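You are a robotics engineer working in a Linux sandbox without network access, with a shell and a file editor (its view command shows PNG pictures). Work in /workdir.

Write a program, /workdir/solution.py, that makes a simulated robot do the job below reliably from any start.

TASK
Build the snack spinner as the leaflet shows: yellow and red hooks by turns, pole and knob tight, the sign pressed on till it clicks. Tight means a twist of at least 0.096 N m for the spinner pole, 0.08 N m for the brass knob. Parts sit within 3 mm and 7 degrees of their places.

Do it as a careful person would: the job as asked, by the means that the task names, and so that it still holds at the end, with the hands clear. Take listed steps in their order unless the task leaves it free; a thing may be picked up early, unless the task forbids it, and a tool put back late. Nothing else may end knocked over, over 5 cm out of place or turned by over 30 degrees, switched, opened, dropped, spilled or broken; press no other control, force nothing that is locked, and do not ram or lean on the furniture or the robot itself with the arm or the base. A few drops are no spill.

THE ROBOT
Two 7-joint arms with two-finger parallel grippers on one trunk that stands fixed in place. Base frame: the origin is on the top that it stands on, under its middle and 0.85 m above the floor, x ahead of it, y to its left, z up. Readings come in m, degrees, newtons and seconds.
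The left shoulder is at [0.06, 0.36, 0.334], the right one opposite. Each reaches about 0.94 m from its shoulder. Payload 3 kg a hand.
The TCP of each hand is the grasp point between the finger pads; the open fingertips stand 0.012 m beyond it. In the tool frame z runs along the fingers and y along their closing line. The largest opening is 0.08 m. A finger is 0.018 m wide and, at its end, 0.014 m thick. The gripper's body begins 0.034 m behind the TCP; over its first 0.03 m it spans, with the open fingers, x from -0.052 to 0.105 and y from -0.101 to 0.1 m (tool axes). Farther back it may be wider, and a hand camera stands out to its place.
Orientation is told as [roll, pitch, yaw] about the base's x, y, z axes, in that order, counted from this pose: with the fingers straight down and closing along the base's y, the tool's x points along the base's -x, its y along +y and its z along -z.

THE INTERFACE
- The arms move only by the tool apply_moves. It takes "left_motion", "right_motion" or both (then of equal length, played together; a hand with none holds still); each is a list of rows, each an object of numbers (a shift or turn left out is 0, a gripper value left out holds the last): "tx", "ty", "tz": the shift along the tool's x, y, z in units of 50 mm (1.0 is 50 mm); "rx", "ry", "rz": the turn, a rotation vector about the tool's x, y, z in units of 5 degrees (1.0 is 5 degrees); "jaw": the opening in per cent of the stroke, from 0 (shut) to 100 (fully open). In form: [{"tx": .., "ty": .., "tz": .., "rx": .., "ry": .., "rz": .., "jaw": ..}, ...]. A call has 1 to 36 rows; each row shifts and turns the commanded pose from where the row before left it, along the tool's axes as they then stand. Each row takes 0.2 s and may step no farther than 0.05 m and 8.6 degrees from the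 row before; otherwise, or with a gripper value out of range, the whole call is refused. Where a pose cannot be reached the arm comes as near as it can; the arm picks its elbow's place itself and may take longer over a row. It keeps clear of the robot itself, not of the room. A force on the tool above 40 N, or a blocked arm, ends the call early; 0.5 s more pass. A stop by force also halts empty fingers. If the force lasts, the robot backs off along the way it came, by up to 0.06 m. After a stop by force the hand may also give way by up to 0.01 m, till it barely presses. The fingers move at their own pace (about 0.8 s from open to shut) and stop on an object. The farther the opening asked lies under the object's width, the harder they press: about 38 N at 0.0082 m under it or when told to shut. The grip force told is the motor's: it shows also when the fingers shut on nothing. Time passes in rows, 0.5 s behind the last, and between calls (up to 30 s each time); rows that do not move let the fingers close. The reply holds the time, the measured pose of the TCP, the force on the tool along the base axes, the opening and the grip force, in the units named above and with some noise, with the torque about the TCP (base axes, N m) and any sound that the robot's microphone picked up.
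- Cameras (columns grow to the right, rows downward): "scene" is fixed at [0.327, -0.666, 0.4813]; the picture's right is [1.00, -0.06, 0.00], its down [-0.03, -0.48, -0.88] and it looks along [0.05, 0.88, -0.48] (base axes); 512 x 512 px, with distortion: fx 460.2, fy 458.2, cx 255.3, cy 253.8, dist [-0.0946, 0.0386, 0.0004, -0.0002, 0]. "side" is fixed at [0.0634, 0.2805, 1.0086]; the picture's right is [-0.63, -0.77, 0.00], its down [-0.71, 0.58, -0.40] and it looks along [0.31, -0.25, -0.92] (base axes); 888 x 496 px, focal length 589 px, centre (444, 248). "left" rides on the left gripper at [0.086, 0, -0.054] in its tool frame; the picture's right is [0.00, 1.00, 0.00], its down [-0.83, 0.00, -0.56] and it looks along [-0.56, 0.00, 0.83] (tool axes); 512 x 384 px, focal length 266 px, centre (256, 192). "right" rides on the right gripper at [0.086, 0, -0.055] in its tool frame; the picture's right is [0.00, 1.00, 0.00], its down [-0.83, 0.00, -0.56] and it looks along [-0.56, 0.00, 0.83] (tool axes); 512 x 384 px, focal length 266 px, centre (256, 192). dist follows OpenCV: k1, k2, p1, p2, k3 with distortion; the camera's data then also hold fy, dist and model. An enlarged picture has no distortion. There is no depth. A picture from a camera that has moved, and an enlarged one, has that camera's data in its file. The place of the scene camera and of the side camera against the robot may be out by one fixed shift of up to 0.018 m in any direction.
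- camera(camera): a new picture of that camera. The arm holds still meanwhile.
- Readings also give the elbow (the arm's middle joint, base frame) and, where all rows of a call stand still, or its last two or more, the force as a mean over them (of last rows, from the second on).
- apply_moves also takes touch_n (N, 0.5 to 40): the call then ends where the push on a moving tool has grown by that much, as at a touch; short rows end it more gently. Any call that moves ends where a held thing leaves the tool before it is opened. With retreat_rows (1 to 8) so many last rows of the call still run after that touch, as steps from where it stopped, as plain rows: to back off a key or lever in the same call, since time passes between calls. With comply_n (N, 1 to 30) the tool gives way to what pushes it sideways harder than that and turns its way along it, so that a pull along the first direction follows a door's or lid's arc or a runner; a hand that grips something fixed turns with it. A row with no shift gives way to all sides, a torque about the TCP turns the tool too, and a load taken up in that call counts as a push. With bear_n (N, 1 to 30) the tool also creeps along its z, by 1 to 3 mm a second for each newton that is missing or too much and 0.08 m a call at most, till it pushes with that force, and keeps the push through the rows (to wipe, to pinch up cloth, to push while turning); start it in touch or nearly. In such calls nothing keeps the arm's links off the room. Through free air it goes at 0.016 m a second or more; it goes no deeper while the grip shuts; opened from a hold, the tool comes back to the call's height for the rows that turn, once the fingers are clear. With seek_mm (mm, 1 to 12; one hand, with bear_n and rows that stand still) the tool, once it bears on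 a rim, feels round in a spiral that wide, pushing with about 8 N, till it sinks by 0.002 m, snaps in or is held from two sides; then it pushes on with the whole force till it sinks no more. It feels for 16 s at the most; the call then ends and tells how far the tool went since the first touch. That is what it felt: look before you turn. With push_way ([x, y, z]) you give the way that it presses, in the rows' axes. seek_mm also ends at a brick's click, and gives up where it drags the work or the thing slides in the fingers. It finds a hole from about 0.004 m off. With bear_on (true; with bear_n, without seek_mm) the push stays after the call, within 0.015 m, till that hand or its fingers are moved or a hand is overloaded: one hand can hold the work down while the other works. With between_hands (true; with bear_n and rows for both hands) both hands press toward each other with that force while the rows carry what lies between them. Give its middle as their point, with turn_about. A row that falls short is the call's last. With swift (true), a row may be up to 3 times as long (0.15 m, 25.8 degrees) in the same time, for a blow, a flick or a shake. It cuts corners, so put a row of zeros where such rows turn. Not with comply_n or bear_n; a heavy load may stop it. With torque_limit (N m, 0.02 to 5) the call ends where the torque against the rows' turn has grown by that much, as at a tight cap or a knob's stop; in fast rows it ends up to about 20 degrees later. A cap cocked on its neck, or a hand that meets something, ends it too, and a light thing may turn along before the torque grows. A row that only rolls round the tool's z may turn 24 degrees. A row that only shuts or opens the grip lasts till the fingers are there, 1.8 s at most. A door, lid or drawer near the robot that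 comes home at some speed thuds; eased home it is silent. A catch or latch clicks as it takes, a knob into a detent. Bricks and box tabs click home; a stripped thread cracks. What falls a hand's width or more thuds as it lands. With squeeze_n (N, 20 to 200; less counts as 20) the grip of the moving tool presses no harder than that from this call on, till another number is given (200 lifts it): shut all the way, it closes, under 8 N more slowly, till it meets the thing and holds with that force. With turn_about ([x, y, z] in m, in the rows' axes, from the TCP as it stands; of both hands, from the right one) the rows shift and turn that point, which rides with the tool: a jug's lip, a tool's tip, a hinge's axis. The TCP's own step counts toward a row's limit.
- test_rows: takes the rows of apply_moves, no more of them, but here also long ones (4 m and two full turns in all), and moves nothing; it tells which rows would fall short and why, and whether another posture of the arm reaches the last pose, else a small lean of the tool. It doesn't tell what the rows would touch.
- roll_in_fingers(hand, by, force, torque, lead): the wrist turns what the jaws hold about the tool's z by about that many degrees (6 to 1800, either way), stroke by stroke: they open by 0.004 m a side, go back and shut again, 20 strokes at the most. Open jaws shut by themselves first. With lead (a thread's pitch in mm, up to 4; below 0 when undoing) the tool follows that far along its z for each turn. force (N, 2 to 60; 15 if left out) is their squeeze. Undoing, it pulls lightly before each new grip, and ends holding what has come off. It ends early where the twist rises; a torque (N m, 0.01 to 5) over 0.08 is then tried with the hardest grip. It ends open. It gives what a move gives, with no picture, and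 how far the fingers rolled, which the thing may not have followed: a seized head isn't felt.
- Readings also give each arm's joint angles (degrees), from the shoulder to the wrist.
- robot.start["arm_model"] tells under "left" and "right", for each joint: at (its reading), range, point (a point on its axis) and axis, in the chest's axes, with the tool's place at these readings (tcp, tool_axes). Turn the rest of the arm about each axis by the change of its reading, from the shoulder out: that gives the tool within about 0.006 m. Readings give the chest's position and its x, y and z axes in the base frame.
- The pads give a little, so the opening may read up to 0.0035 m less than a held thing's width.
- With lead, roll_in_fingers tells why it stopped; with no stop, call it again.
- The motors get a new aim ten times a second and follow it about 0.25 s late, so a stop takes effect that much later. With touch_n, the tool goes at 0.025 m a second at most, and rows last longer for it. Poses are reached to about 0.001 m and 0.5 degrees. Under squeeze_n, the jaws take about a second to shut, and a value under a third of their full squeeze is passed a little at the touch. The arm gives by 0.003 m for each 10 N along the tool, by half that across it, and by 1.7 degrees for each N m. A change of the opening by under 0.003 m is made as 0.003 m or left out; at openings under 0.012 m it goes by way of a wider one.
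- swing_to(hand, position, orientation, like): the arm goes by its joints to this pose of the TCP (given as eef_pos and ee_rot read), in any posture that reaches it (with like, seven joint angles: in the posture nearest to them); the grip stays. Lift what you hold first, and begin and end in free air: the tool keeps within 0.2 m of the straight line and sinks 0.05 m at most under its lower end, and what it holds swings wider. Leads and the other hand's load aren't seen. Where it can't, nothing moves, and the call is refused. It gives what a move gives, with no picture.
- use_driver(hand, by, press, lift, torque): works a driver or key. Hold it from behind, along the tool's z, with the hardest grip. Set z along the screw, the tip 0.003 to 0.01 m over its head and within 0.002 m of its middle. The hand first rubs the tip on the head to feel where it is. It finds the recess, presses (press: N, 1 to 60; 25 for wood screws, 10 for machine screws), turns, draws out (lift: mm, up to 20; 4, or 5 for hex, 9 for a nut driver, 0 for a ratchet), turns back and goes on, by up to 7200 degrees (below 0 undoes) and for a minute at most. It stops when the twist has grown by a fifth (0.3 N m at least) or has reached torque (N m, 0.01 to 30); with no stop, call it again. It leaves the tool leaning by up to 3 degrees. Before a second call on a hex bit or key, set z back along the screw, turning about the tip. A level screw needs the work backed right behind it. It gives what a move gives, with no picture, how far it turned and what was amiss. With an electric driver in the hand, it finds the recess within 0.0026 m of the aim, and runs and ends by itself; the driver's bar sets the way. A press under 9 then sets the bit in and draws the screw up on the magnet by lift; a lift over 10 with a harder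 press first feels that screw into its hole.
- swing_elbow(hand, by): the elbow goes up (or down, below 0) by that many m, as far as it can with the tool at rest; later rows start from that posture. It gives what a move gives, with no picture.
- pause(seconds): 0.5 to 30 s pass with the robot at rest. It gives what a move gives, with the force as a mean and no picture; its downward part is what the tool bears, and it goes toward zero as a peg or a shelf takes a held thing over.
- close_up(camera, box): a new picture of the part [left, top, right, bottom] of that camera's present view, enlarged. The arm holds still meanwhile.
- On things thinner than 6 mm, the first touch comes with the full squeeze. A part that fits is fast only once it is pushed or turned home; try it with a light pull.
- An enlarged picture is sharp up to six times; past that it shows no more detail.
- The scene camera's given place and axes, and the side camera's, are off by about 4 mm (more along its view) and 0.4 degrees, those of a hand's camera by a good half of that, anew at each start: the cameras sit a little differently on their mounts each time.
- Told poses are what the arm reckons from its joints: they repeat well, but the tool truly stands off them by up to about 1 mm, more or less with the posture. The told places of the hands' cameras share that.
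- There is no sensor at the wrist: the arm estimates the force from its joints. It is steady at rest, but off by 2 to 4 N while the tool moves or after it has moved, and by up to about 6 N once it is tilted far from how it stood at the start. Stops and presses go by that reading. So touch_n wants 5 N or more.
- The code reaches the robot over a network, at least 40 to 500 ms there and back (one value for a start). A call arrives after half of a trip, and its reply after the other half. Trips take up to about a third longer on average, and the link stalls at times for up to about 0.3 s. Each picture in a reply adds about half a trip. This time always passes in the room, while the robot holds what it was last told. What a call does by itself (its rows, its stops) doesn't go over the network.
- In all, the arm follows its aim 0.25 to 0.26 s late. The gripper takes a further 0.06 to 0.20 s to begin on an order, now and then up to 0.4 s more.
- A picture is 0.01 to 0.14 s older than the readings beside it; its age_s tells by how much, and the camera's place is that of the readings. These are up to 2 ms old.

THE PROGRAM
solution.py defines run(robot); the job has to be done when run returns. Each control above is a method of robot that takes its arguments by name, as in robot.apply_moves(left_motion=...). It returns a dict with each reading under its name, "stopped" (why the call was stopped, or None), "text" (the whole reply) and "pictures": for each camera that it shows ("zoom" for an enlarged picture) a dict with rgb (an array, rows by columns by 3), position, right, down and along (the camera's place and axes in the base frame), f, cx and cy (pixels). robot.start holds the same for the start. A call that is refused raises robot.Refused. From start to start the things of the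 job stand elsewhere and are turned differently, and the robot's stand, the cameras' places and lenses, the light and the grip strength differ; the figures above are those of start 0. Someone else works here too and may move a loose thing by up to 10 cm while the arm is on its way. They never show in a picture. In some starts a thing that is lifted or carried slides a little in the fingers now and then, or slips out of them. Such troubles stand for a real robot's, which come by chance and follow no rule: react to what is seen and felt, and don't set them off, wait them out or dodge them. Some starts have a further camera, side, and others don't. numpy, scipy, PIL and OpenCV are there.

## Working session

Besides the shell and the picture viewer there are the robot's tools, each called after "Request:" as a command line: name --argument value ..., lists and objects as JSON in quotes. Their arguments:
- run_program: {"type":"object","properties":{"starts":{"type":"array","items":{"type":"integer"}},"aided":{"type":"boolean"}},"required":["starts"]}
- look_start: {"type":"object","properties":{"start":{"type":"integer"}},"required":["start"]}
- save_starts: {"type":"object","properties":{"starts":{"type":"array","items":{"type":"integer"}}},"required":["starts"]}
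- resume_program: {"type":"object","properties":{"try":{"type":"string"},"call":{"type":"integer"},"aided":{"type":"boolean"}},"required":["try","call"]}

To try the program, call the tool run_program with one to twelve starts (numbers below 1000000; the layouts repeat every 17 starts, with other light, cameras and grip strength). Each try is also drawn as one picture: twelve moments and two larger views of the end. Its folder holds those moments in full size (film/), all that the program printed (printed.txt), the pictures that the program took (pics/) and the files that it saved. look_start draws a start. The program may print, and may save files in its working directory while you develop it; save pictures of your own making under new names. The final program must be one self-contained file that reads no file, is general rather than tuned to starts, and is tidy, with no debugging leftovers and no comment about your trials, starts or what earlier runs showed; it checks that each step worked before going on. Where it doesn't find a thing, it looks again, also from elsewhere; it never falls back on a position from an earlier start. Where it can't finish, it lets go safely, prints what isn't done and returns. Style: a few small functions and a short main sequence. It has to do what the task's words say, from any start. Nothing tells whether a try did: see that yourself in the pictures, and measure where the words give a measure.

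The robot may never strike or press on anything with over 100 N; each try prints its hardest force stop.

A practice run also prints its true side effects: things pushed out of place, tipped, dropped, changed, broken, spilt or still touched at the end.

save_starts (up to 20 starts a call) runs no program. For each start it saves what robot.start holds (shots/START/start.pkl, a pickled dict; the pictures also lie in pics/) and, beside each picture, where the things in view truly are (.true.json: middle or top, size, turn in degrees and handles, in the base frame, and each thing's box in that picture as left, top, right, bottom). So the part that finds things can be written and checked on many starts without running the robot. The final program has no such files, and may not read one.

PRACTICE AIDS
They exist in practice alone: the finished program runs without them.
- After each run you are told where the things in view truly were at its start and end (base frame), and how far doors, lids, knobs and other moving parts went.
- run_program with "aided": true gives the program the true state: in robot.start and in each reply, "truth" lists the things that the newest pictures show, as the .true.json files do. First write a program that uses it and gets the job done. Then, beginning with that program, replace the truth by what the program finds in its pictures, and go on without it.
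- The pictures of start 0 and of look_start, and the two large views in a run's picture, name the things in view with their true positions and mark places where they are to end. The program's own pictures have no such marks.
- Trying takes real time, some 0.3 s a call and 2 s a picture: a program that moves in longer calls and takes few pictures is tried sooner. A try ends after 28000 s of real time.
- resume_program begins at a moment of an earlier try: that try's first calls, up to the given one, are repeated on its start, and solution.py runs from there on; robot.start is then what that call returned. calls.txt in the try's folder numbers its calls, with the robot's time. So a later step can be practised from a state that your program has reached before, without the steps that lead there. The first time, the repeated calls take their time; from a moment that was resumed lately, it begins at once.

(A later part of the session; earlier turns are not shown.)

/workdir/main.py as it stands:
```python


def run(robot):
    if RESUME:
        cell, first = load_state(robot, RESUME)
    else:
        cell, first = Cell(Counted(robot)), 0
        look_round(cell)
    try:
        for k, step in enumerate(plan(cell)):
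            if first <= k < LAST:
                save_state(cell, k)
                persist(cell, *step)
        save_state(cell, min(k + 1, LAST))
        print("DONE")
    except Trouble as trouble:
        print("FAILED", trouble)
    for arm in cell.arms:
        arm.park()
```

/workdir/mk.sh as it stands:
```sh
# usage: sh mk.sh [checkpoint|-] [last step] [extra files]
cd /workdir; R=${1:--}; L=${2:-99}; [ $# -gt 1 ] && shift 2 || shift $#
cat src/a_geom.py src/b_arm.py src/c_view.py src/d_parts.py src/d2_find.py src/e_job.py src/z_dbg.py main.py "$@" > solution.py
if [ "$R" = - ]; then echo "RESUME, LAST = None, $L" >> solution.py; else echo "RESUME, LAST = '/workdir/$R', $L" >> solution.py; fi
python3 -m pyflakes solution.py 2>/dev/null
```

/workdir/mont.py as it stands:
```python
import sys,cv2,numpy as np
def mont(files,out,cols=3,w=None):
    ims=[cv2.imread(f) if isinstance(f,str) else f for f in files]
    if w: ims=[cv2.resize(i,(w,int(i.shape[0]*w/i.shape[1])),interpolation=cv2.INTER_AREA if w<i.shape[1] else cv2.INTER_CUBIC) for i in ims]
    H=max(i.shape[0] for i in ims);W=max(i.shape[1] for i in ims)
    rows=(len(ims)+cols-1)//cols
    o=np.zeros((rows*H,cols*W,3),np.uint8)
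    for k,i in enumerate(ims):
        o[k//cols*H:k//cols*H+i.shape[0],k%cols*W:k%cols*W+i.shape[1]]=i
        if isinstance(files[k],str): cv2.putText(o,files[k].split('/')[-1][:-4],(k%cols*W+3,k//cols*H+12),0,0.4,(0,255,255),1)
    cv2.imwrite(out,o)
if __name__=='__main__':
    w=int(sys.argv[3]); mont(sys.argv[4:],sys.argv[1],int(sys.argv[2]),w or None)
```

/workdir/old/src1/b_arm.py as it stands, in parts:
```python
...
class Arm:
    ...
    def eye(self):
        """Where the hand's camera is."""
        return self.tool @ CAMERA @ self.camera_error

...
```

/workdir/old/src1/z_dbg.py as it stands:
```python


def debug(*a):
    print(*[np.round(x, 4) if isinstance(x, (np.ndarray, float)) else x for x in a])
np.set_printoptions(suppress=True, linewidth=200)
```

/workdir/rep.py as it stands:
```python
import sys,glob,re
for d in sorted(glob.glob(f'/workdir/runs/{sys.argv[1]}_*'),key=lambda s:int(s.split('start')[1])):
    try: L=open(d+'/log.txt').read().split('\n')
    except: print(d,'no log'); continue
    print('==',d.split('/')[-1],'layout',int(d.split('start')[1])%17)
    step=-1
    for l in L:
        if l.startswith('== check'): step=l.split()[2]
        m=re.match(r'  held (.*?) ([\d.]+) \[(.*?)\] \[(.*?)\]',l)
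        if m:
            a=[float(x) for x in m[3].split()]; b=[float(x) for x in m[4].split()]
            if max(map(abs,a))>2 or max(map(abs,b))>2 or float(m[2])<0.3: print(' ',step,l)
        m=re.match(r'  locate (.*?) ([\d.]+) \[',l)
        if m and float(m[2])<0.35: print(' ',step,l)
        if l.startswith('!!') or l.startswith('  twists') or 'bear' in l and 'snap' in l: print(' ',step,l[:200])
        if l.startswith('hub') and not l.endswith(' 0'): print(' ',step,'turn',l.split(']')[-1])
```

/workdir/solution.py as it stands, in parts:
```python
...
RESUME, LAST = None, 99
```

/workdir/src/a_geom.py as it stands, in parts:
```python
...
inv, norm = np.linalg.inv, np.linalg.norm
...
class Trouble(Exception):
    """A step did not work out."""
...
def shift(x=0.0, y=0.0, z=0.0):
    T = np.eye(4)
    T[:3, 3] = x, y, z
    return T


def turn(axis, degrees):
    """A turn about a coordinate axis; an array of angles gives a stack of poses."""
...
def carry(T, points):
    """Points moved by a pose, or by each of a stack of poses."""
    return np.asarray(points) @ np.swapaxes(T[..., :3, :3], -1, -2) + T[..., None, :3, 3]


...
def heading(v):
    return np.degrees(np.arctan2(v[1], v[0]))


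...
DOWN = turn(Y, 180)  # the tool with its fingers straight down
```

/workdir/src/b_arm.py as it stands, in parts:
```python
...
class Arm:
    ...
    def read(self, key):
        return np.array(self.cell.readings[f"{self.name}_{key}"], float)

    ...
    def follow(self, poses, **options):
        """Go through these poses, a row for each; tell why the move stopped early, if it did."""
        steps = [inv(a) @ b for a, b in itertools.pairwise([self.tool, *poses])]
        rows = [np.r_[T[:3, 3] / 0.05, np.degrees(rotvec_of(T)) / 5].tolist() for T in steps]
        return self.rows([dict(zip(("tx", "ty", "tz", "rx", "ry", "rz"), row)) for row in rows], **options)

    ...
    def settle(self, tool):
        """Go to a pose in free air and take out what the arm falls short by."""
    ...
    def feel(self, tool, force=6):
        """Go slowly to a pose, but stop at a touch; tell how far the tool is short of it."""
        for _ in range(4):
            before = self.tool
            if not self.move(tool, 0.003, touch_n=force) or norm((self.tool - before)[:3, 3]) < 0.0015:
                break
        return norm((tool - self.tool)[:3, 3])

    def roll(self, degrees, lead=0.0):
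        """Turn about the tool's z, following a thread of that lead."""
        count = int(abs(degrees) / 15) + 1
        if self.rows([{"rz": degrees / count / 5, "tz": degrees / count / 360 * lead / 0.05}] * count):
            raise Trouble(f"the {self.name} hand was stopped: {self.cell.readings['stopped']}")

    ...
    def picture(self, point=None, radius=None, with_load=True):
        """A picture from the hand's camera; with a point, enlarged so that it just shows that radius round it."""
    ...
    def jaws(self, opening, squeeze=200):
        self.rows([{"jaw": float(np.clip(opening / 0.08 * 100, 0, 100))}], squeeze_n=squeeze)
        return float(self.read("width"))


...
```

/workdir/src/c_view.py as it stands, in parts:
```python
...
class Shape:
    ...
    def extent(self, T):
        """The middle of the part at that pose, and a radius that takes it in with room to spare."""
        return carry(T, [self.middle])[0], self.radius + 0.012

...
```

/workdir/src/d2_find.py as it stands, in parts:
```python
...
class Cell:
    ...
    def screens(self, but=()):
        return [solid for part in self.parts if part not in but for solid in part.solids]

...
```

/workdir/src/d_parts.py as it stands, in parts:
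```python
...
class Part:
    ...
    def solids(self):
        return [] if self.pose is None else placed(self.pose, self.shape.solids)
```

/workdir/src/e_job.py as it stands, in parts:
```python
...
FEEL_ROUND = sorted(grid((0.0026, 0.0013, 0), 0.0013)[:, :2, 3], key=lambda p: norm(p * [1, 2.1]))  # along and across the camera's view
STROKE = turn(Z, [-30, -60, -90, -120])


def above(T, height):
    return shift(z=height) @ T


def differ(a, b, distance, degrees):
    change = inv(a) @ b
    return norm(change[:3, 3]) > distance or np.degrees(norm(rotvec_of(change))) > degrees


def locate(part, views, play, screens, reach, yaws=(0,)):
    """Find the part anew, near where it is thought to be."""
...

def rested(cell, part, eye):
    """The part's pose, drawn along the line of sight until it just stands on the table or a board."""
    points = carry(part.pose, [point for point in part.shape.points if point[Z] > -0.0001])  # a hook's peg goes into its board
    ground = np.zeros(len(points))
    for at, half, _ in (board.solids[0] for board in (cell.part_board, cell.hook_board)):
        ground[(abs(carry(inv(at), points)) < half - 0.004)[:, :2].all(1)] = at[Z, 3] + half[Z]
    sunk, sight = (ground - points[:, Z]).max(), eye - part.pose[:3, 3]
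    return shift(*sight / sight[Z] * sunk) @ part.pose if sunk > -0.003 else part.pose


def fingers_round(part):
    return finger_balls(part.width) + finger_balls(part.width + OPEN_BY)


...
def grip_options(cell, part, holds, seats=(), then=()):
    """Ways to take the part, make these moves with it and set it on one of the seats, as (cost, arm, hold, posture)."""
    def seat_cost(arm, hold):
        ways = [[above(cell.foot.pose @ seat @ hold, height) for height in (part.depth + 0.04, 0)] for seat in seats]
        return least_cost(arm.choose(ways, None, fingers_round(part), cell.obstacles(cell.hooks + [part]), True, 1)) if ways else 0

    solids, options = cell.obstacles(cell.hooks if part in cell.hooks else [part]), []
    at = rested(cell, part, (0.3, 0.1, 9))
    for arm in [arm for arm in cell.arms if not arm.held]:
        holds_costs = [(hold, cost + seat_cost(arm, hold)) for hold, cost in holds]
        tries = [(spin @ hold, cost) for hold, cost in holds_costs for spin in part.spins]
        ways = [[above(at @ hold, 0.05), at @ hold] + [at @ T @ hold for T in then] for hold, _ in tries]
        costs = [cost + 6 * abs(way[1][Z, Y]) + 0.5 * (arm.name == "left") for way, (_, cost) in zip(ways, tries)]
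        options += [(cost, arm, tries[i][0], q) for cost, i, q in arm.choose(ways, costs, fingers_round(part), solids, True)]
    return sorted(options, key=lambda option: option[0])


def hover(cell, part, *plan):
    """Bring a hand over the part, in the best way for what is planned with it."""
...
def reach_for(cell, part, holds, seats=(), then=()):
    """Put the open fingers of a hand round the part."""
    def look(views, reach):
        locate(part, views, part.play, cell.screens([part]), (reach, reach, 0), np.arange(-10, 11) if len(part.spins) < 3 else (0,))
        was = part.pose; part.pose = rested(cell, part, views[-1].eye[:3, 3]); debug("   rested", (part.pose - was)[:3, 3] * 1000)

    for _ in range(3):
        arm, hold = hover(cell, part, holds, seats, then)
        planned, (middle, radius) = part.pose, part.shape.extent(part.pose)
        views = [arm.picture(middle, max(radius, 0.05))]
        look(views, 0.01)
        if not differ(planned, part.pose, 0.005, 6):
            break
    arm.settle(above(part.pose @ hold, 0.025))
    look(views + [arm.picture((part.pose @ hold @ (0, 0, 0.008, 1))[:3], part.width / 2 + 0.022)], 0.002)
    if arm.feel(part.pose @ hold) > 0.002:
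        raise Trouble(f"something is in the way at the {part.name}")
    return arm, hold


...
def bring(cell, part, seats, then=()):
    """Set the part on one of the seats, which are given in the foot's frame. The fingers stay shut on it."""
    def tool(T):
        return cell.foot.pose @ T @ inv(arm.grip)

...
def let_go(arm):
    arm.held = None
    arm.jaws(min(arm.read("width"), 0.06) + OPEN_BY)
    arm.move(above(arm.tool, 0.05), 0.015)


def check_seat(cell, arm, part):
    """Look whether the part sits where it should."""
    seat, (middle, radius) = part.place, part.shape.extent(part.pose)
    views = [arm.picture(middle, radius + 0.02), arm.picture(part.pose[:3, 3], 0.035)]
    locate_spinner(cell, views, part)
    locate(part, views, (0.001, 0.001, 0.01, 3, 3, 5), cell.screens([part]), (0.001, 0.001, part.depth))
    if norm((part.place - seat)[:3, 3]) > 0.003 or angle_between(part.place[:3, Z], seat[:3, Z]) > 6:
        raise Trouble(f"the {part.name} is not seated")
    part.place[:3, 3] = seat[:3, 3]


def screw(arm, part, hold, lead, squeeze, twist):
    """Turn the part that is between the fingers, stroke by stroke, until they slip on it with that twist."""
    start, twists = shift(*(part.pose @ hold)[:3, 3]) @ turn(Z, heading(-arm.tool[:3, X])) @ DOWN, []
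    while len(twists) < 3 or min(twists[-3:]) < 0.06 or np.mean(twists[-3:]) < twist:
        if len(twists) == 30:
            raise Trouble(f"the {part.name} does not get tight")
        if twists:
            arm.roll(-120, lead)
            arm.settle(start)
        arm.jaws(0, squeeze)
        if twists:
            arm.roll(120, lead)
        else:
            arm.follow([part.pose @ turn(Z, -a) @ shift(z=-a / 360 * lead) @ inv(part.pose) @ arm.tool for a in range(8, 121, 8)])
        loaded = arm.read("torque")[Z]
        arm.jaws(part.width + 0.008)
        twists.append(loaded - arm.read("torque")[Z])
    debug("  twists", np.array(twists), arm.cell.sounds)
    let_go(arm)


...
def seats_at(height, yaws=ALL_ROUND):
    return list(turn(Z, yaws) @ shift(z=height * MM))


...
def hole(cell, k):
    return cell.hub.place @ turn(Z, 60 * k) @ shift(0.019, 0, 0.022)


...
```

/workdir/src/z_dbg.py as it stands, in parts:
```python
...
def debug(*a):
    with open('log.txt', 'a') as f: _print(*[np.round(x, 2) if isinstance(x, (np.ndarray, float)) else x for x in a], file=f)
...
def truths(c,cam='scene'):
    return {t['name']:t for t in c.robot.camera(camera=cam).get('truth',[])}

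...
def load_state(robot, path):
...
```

```bash
cd /workdir; python3 rep.py 049 | cut -c1-220; grep -B4 "not seated" runs/049_start52/log.txt | cut -c1-200 | head -30
```

```text
== 049_start51 layout 0
  0   twists [ 0.    0.05 -0.05  0.06 -0.01 -0.02 -0.02  0.    0.3   0.12  0.13] []
  3   held brass knob 0.25 [ 0.28  0.24 -1.03] [-0.1  0.9 -0.1]
  3   held brass knob 0.26 [ 0.29 -0.2  -0.05] [0.1 0.2 1.1]
  3   twists [ 0.12 -0.03  0.02  0.1   0.02  0.02 -0.01 -0.01 -0.01  0.    0.07  0.    0.07 -0.02 -0.03 -0.02 -0.02  0.19  0.23  0.23] []
  6   held yellow hook 0.66 [-2.05  0.17  0.92] [-0.   0.7  0.2]
  6 !! yellow hook: the yellow hook is not seated
  6   held yellow hook 0.65 [ 0.1   0.39 -1.98] [-0.   3.4  0.4]
  7 !! yellow hook: the yellow hook is not seated
  7   held yellow hook 0.68 [0.27 0.3  0.42] [-0.   3.2  0.1]
  8   held yellow hook 0.67 [-5.8  -0.09  5.6 ] [-0.1  4.1 -0. ]
  8   held yellow hook 0.43 [-1.01 -0.04 -3.64] [-0.   0.6 -0.1]
  9   held red hook 0.62 [-3.58  0.42  1.33] [-0.3 -1.3  0.4]
  9 !! red hook: the red hook is not seated
  9 !! red hook: the red hook is not seated
  9   held red hook 0.73 [ 0.07  0.28 -0.02] [-0.2  2.1  0.3]
  9 !! red hook: the red hook is not seated
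  9 !! red hook: the red hook is not seated
  9   held red hook 0.68 [ 0.19  0.52 -0.48] [-0.   2.3  0.7]
  9 !! red hook: the red hook is not seated
  9 !! FAILED gave up at the red hook
== 049_start52 layout 1
  0   twists [-0.01  0.02 -0.04  0.01 -0.02 -0.04  0.11 -0.04 -0.02  0.06  0.    0.12  0.1   0.17] []
  3   twists [-0.02 -0.04 -0.04  0.07 -0.11 -0.12 -0.07 -0.02  0.03 -0.05  0.01 -0.02  0.12 -0.05  0.04 -0.01 -0.08  0.05  0.08  0.08  0.07  0.09  0.02  0.06  0.1   0.09  0.13  0.17] []
  6   held yellow hook 0.7 [-0.54  0.23  2.32] [-0.1  3.1  0.5]
  6 !! yellow hook: the yellow hook is not seated
  6   held yellow hook 0.7 [ 2.07 -0.08 -0.28] [ 0.1  4.6 -0.3]
  6 !! yellow hook: the yellow hook is not seated
  6   held yellow hook 0.72 [-0.93 -0.06  3.18] [0.  6.2 0. ]
  6 !! yellow hook: the yellow hook is not seated
  6   held yellow hook 0.71 [-0.09  0.21 -2.02] [-0.   5.2 -0.2]
  6 !! yellow hook: the yellow hook is not seated
  6   held yellow hook 0.7 [ 0.41 -0.08 -0.66] [0.  3.8 0. ]
  6 !! yellow hook: the yellow hook is not seated
  6 !! FAILED gave up at the yellow hook
== 049_start53 layout 2
  0   held spinner pole 0.51 [ 1.23  0.05 -2.41] [-0.  -1.5 -0. ]
  0   twists [-0.05  0.03 -0.01  0.05 -0.2  -0.06 -0.02  0.   -0.04  0.16  0.16  0.01  0.07  0.17  0.05  0.15  0.13  0.21] []
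  3   held brass knob 0.55 [-0.13 -0.12  2.99] [0.  0.5 0.2]
  3   twists [ 0.04 -0.03 -0.06 -0.04  0.04  0.03  0.08 -0.01 -0.12  0.03 -0.03 -0.12  0.03 -0.03 -0.01 -0.01  0.1   0.    0.12  0.13  0.09] []
  6   held yellow hook 0.62 [-2.04 -0.04 -0.97] [ 0.1  0.5 -0.1]
  6 !! yellow hook: the yellow hook is not seated
  6 !! yellow hook: no hand can take the yellow hook
  6 !! yellow hook: no hand can take the yellow hook
  6 !! yellow hook: no hand can take the yellow hook
  6 !! yellow hook: no hand can take the yellow hook
  6 !! FAILED gave up at the yellow hook
== 049_start54 layout 3
  0   twists [-0.01 -0.01  0.05 -0.02 -0.05 -0.07 -0.03 -0.03  0.24  0.16  0.14] []
  1 !! bearing ring: the fingers missed the bearing ring
  3   twists [ 0.   -0.01 -0.01 -0.03 -0.04 -0.04  0.    0.02 -0.01 -0.05 -0.02 -0.04  0.01 -0.04  0.03  0.02  0.01  0.02  0.15  0.17  0.16] []
  6 !! yellow hook: the yellow hook is not seated
  6   held yellow hook 0.61 [ 3.21  0.02 -2.23] [-0.   5.6 -0.2]
  9 !! red hook: the red hook is not seated
  9   held red hook 0.58 [-0.02 -0.05 -0.41] [0.1 2.3 0.1]
  9 !! red hook: the red hook is not seated
  9   held red hook 0.64 [-0.13 -0.16  0.54] [ 0.1  3.7 -0.1]
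  9 !! red hook: the red hook is not seated
  9   held red hook 0.59 [-0.08 -0.16 -0.29] [0.1 2.8 0. ]
  9 !! red hook: the red hook is not seated
  9   held red hook 0.53 [-0.   -0.35 -0.44] [ 0.2  2.5 -0.2]
  9 !! red hook: the red hook is not seated
  9 !! FAILED gave up at the red hook
    -0.0,0.5,17.2(-2) -0.1,-0.4,12.6(-2) 0.2,-0.2,5.2(-2) 0.6,-0.6,0.4(4) 0.4,-0.5,0.2(7) 0.4,-0.5,-0.1(11)
  down t=1036 [352.8 179.7 221.1] F [ 0.  -2.   4.2] w 6.6 g 44.7 | None | 
  locate spinner 0.76 [318.52 189.86   0.08] [-0.04 -0.3   0.09] [ 0.  -0.   0.4]
  locate yellow hook 0.66 [336.5  184.8  196.96] [ 0.09  0.31 -5.16] [ 0.4 -1.   0. ]
!! yellow hook: the yellow hook is not seated
--
    0.1,-0.0,17.4(0) -0.1,0.1,13.2(1) 0.2,0.4,7.2(1) 0.3,0.1,-0.5(1) 0.4,-0.0,-4.4(3) 0.5,0.0,-4.6(6) 0.6,-0.2,-4.8(9)
  down t=1103 [329.6 151.2 213.8] F [-1.2 -3.9  0.6] w 7.5 g 45.1 | None | 
  locate spinner 0.79 [319.41 189.18   0.3 ] [ 0.13 -0.13  0.13] [-0.1  0.1  1.5]
  locate yellow hook 0.63 [324.27 170.33 199.59] [ 1.26 -0.15 -2.76] [-0.1  1.2 -0. ]
!! yellow hook: the yellow hook is not seated
--
    1.0,-0.2,12.5(4) 1.5,-0.4,8.3(5) 1.9,-0.5,0.9(4) 2.2,-0.8,-2.8(6) 2.2,-0.8,-2.8(6) 2.2,-0.7,-3.0(10)
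  down t=1178 [353.3 181.7 220.4] F [10.  -5.4  1.5] w 6.8 g 45.0 | None | 
  locate spinner 0.67 [317.79 189.82   0.14] [-0.83 -0.28 -0.33] [0.  0.  0.4]
  locate yellow hook 0.65 [336.2  185.65 196.93] [ 0.08  0.32 -5.22] [-0.1 -0.9  0.2]
!! yellow hook: the yellow hook is not seated
--
    -0.8,0.3,17.3(-0) 0.0,-0.6,12.8(1) 0.5,-0.7,6.6(-1) 0.4,-0.4,-0.3(3) 0.6,-0.7,-3.5(6) 0.6,-0.7,-3.5(6) 0.7,-0.9,-3.7(8)
  down t=1246 [328.9 153.9 215.5] F [ 0.3 -4.   1.5] w 7.5 g 44.7 | None | 
  locate spinner 0.71 [319.35 188.97   0.23] [ 0.26 -0.28 -0.  ] [-0.   0.  -1.5]
  locate yellow hook 0.66 [324.56 169.79 198.23] [ 1.48  0.57 -4.03] [0.1 0.4 0.6]
!! yellow hook: the yellow hook is not seated
--
    -0.2,0.1,17.2(-0) 0.4,0.0,12.5(-1) 0.9,0.0,6.6(-0) 0.9,-0.1,0.2(1) 1.1,-0.6,-2.9(4) 1.1,-0.6,-2.9(4) 1.0,-0.9,-2.8(8)
  down t=1312 [354.8 181.  214.1] F [ 1.4 -2.8  3.1] w 7.5 g 45.0 | None | 
  locate spinner 0.66 [317.91 190.06   0.29] [-0.47 -0.02 -0.14] [ 0.   0.  -0.2]
  locate yellow hook 0.65 [336.29 185.82 197.25] [ 0.07  0.28 -5.05] [-0.1 -0.8  0.1]
!! yellow hook: the yellow hook is not seated
```

```bash
cd /workdir && grep -B12 -m1 "not seated" runs/049_start52/log.txt | cut -c1-200; python3 - <<'EOF'
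import glob,sys
sys.path.insert(0,'/workdir')
from mont import mont
f=sorted(glob.glob('/workdir/runs/049_start52/k*.jpg'))
mont(f[-4:],'/tmp/m.png',2)
EOF
```

```text
  locate yellow hook 0.66 [401.89 504.51  20.4 ] [ 0.09 -0.18 -0.65] [-0.1  1.8  0.1]
   rested [-0.09  0.77  1.87]
  shut t=994 [401.7 486.9  37.9] F [-0.3 -2.1 -1.7] w 6.8 g 45.5 | None | 
  at [ 11. -18.  16. 137.   8.  75.   7.] [50.   0.  99.7] [50.   0.  69.7] t 1001.1
  held yellow hook 0.69 [-1.46 -0.18 -0.16] [ 0.1 -0.6 -0.2]
  locate spinner 0.74 [318.51 190.15   0.09] [ 1.57 -0.64  0.44] [ 0.  -0.1  0.1]
  held yellow hook 0.7 [-0.54  0.23  2.32] [-0.1  3.1  0.5]
  locate spinner 0.69 [318.57 190.17  -0.01] [ 0.05  0.02 -0.09] [ 0. -0.  0.]
    -0.0,0.5,17.2(-2) -0.1,-0.4,12.6(-2) 0.2,-0.2,5.2(-2) 0.6,-0.6,0.4(4) 0.4,-0.5,0.2(7) 0.4,-0.5,-0.1(11)
  down t=1036 [352.8 179.7 221.1] F [ 0.  -2.   4.2] w 6.6 g 44.7 | None | 
  locate spinner 0.76 [318.52 189.86   0.08] [-0.04 -0.3   0.09] [ 0.  -0.   0.4]
  locate yellow hook 0.66 [336.5  184.8  196.96] [ 0.09  0.31 -5.16] [ 0.4 -1.   0. ]
!! yellow hook: the yellow hook is not seated
```

View /tmp/m.png

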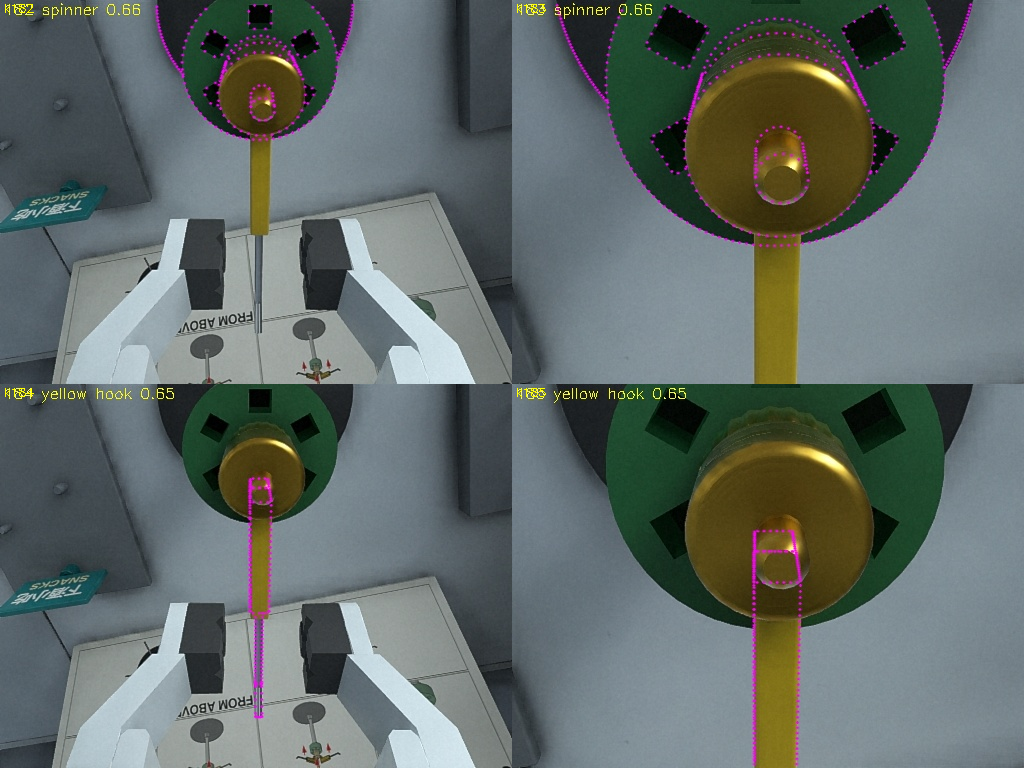

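```bash
cd /workdir && grep -B8 -A1 "missed" runs/049_start54/log.txt | cut -c1-200; grep checkpoint runs/049_start52/log.txt | head -6; python3 - <<'EOF'
p='src/e_job.py'; s=open(p).read()
s=s.replace('''STROKE = turn(Z, [-30, -60, -90, -120])
''','''STROKE = turn(Z, [-30, -60, -90, -120])
STANDING = (0.003, 0.003, 0.0005, 0.4, 0.4, 5)  # the play of a part that stands level on something
''')
old=s[s.index('def rested('):s.index('def fingers_round')]
new='''def is_level(T):
    return T[Z, Z] > np.cos(np.radians(4))


def rested(cell, part, eye=(0.3, 0.1, 9)):
    """The part's pose, drawn along the line of sight until it just stands on the table or a board."""
    T = part.pose
    if part.base is cell.foot:
        return T
    if is_level(T):
        T = shift(*carry(T, [part.mark])[0]) @ turn(Z, heading(T[:3, X])) @ shift(*-part.mark)
    points = carry(T, [point for point in part.shape.points if point[Z] > -0.0001])  # without a hook's peg
    ground = np.zeros(len(points))
    for at, half, _ in (board.solids[0] for board in (cell.part_board, cell.hook_board)):
        ground[(abs(carry(inv(at), points)) < half - 0.004)[:, :2].all(1)] = at[Z, 3] + half[Z]
    sunk, sight = (ground - points[:, Z]).max(), eye - T[:3, 3]
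    return shift(*sight / sight[Z] * sunk) @ T if sunk > -0.006 else T


'''
s=s.replace(old,new)
s=s.replace("at = rested(cell, part, (0.3, 0.1, 9))","at = rested(cell, part)")
old=s[s.index('    def look(views, reach):'):s.index('    if arm.feel(part.pose @ hold)')]
new='''    def look(views, reach, stands):
        yaws = np.arange(-10, 11) if len(part.spins) < 3 else (0,)
        locate(part, views, STANDING if stands else part.play, cell.screens([part]), (reach, reach, 0), yaws)
        was = part.pose; part.pose = rested(cell, part, views[-1].eye[:3, 3]); debug("   rested", (part.pose - was)[:3, 3] * 1000)

    for _ in range(3):
        part.pose = planned = rested(cell, part)
        arm, hold = hover(cell, part, holds, seats, then)
        middle, radius = part.shape.extent(planned)
        views = [arm.picture(middle, max(radius, 0.05))]
        look(views, 0.01, part.base is not None)
        if not differ(planned, part.pose, 0.005, 6):
            break
    arm.settle(above(part.pose @ hold, 0.025))
    look(views + [arm.picture((part.pose @ hold @ (0, 0, 0.008, 1))[:3], part.width / 2 + 0.022)], 0.002, is_level(part.pose))
'''
s=s.replace(old,new)
old=s[s.index('    locate(part, views, (0.001, 0.001, 0.01, 3, 3, 5)'):s.index('def screw(')]
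new='''    locate(part, views, (0.001, 0.001, 0.01, 0.7, 0.7, 5), cell.screens([part]), (0.001, 0.001, part.depth))
    x, y, z = (part.place - seat)[:3, 3]
    if np.hypot(x, y) > 0.003 or z > 0.003:
        raise Trouble(f"the {part.name} is not seated")
    part.place[:3, 3] = seat[:3, 3]


'''
s=s.replace(old,new)
s=s.replace('''    return cell.hub.place @ turn(Z, 60 * k) @ shift(0.019, 0, 0.022)''','''    return cell.hub.place @ turn(Z, 60 * k) @ shift(0.019, 0, 0.022) @ turn(Y, 1.5)  # a hook droops a little''')
open(p,'w').write(s)
EOF
cat > x2.py <<'EOF'
def yaws(cell):
    t = truths(cell); return [t[k]["yaw"] if k in t else None for k in ("brass knob", "spinner pole", "spinner foot")]
def stroke(cell, arm, start, width, squeeze, deg, lead, tag):
    arm.settle(start); arm.jaws(0, squeeze); g = arm.read("grip_force"); m0 = arm.read("torque")[Z]
    arm.roll(deg, lead); m1 = arm.read("torque")[Z]
    arm.jaws(width + 0.008); m2 = arm.read("torque")[Z]
    arm.roll(-deg, lead)
    debug(tag, g, np.array([m0, m1, m2, m1 - m2]), yaws(cell), cell.sounds)
def run(robot):
    cell, _ = load_state(robot, RESUME); pole = cell.pole
    arm = bring(cell, pole, seats_at(26.5), STROKE)
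    start = shift(*(pole.pose @ pole.holds[0][0])[:3, 3]) @ turn(Z, heading(-arm.tool[:3, X])) @ DOWN
    debug(yaws(cell))
    arm.follow([pole.pose @ turn(Z, -a) @ shift(z=-a / 360 * 0.0015) @ inv(pole.pose) @ arm.tool for a in range(8, 121, 8)]); arm.jaws(0.018); arm.roll(-120, 0.0015)
    for k in range(11): stroke(cell, arm, start, 0.01, 20, 120, 0.0015, "sp20")
    for sq in (30, 30, 200, 200, 200): stroke(cell, arm, start, 0.01, sq, 120, 0, "sp%d" % sq)
    arm.jaws(0.04); low = shift(*start[:2, 3], 0.022 + 0.147 + 0.012) @ turn(Z, heading(-arm.tool[:3, X])) @ DOWN
    debug("feel", arm.feel(low))
    for sq in (20, 20, 20, 30, 30, 200, 200, 200): stroke(cell, arm, low, 0.028, sq, 30, 0, "co%d" % sq)
    let_go(arm)
EOF
sh mk.sh runs/049_start52/ck0.pkl 99 x2.py
```

```text
  locate bearing ring 0.65 [ 256.91 -153.5    10.63] [-1.18 -0.21  5.11] [-0.7  7.4 -0. ]
   rested [0.45 0.34 2.49]
grip bearing ring left 5.6 tilt 31.65 [ 75.  26.  -1. 125. -56.  38. -41.] t 267.2
  locate bearing ring 0.62 [ 255.98 -153.7     9.32] [-0.56  0.03 -4.05] [-1.7  5.5 -0. ]
   rested [1.38 0.76 4.95]
  locate bearing ring 0.48 [ 255.28 -153.87   10.36] [-0.79 -0.19 -4.44] [-1.8  7.2 -0. ]
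   rested [2.29 1.11 5.32]
  shut t=276 [ 261.6 -148.9   31.3] F [-1.5  1.6 -0.8] w 5.4 g 39.3 | None | 
!! bearing ring: the fingers missed the bearing ring
grip bearing ring left 5.23 tilt 18.88 [ 70.  24.  -1. 128. -42.  26. -57.] t 281.6
== checkpoint 0 call 49 t 91.4
== checkpoint 1 call 192 t 303.6
== checkpoint 2 call 253 t 379.9
== checkpoint 3 call 310 t 453.1
== checkpoint 4 call 612 t 910.1
== checkpoint 5 call 612 t 910.1
```

```bash
cd /workdir && ls && cat mk.sh && wc -l src/* main.py x2.py && cat x2.py
```

```text
base.py
cal.py
cell0.py
ck5.pkl
dims.py
e1.py
e10.py
e2.py
e3.py
e4.py
e5.py
e6a.py
e6b.py
e6c.py
e7.py
e8.py
e9.py
err.pkl
fing.py
g.py
kin.py
last.sh
logs.py
main.py
mk.sh
mont.py
off.py
old
pics
rep.py
res.py
runs
shots
solution.py
src
start0
surveys
sv.py
sv2.py
t.py
t2.py
tools_sum.py
top.py
x1.py
x2.py
# usage: sh mk.sh [checkpoint|-] [last step] [extra files]
cd /workdir; R=${1:--}; L=${2:-99}; [ $# -gt 1 ] && shift 2 || shift $#
cat src/a_geom.py src/b_arm.py src/c_view.py src/d_parts.py src/d2_find.py src/e_job.py src/z_dbg.py main.py "$@" > solution.py
if [ "$R" = - ]; then echo "RESUME, LAST = None, $L" >> solution.py; else echo "RESUME, LAST = '/workdir/$R', $L" >> solution.py; fi
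python3 -m pyflakes solution.py 2>/dev/null
   95 src/a_geom.py
  349 src/b_arm.py
  240 src/c_view.py
  172 src/d2_find.py
   60 src/d_parts.py
  357 src/e_job.py
   47 src/z_dbg.py
   19 main.py
   20 x2.py
 1359 total
def yaws(cell):
    t = truths(cell); return [t[k]["yaw"] if k in t else None for k in ("brass knob", "spinner pole", "spinner foot")]
def stroke(cell, arm, start, width, squeeze, deg, lead, tag):
    arm.settle(start); arm.jaws(0, squeeze); g = arm.read("grip_force"); m0 = arm.read("torque")[Z]
    arm.roll(deg, lead); m1 = arm.read("torque")[Z]
    arm.jaws(width + 0.008); m2 = arm.read("torque")[Z]
    arm.roll(-deg, lead)
    debug(tag, g, np.array([m0, m1, m2, m1 - m2]), yaws(cell), cell.sounds)
def run(robot):
    cell, _ = load_state(robot, RESUME); pole = cell.pole
    arm = bring(cell, pole, seats_at(26.5), STROKE)
    start = shift(*(pole.pose @ pole.holds[0][0])[:3, 3]) @ turn(Z, heading(-arm.tool[:3, X])) @ DOWN
    debug(yaws(cell))
    arm.follow([pole.pose @ turn(Z, -a) @ shift(z=-a / 360 * 0.0015) @ inv(pole.pose) @ arm.tool for a in range(8, 121, 8)]); arm.jaws(0.018); arm.roll(-120, 0.0015)
    for k in range(11): stroke(cell, arm, start, 0.01, 20, 120, 0.0015, "sp20")
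    for sq in (30, 30, 200, 200, 200): stroke(cell, arm, start, 0.01, sq, 120, 0, "sp%d" % sq)
    arm.jaws(0.04); low = shift(*start[:2, 3], 0.022 + 0.147 + 0.012) @ turn(Z, heading(-arm.tool[:3, X])) @ DOWN
    debug("feel", arm.feel(low))
    for sq in (20, 20, 20, 30, 30, 200, 200, 200): stroke(cell, arm, low, 0.028, sq, 30, 0, "co%d" % sq)
    let_go(arm)
```

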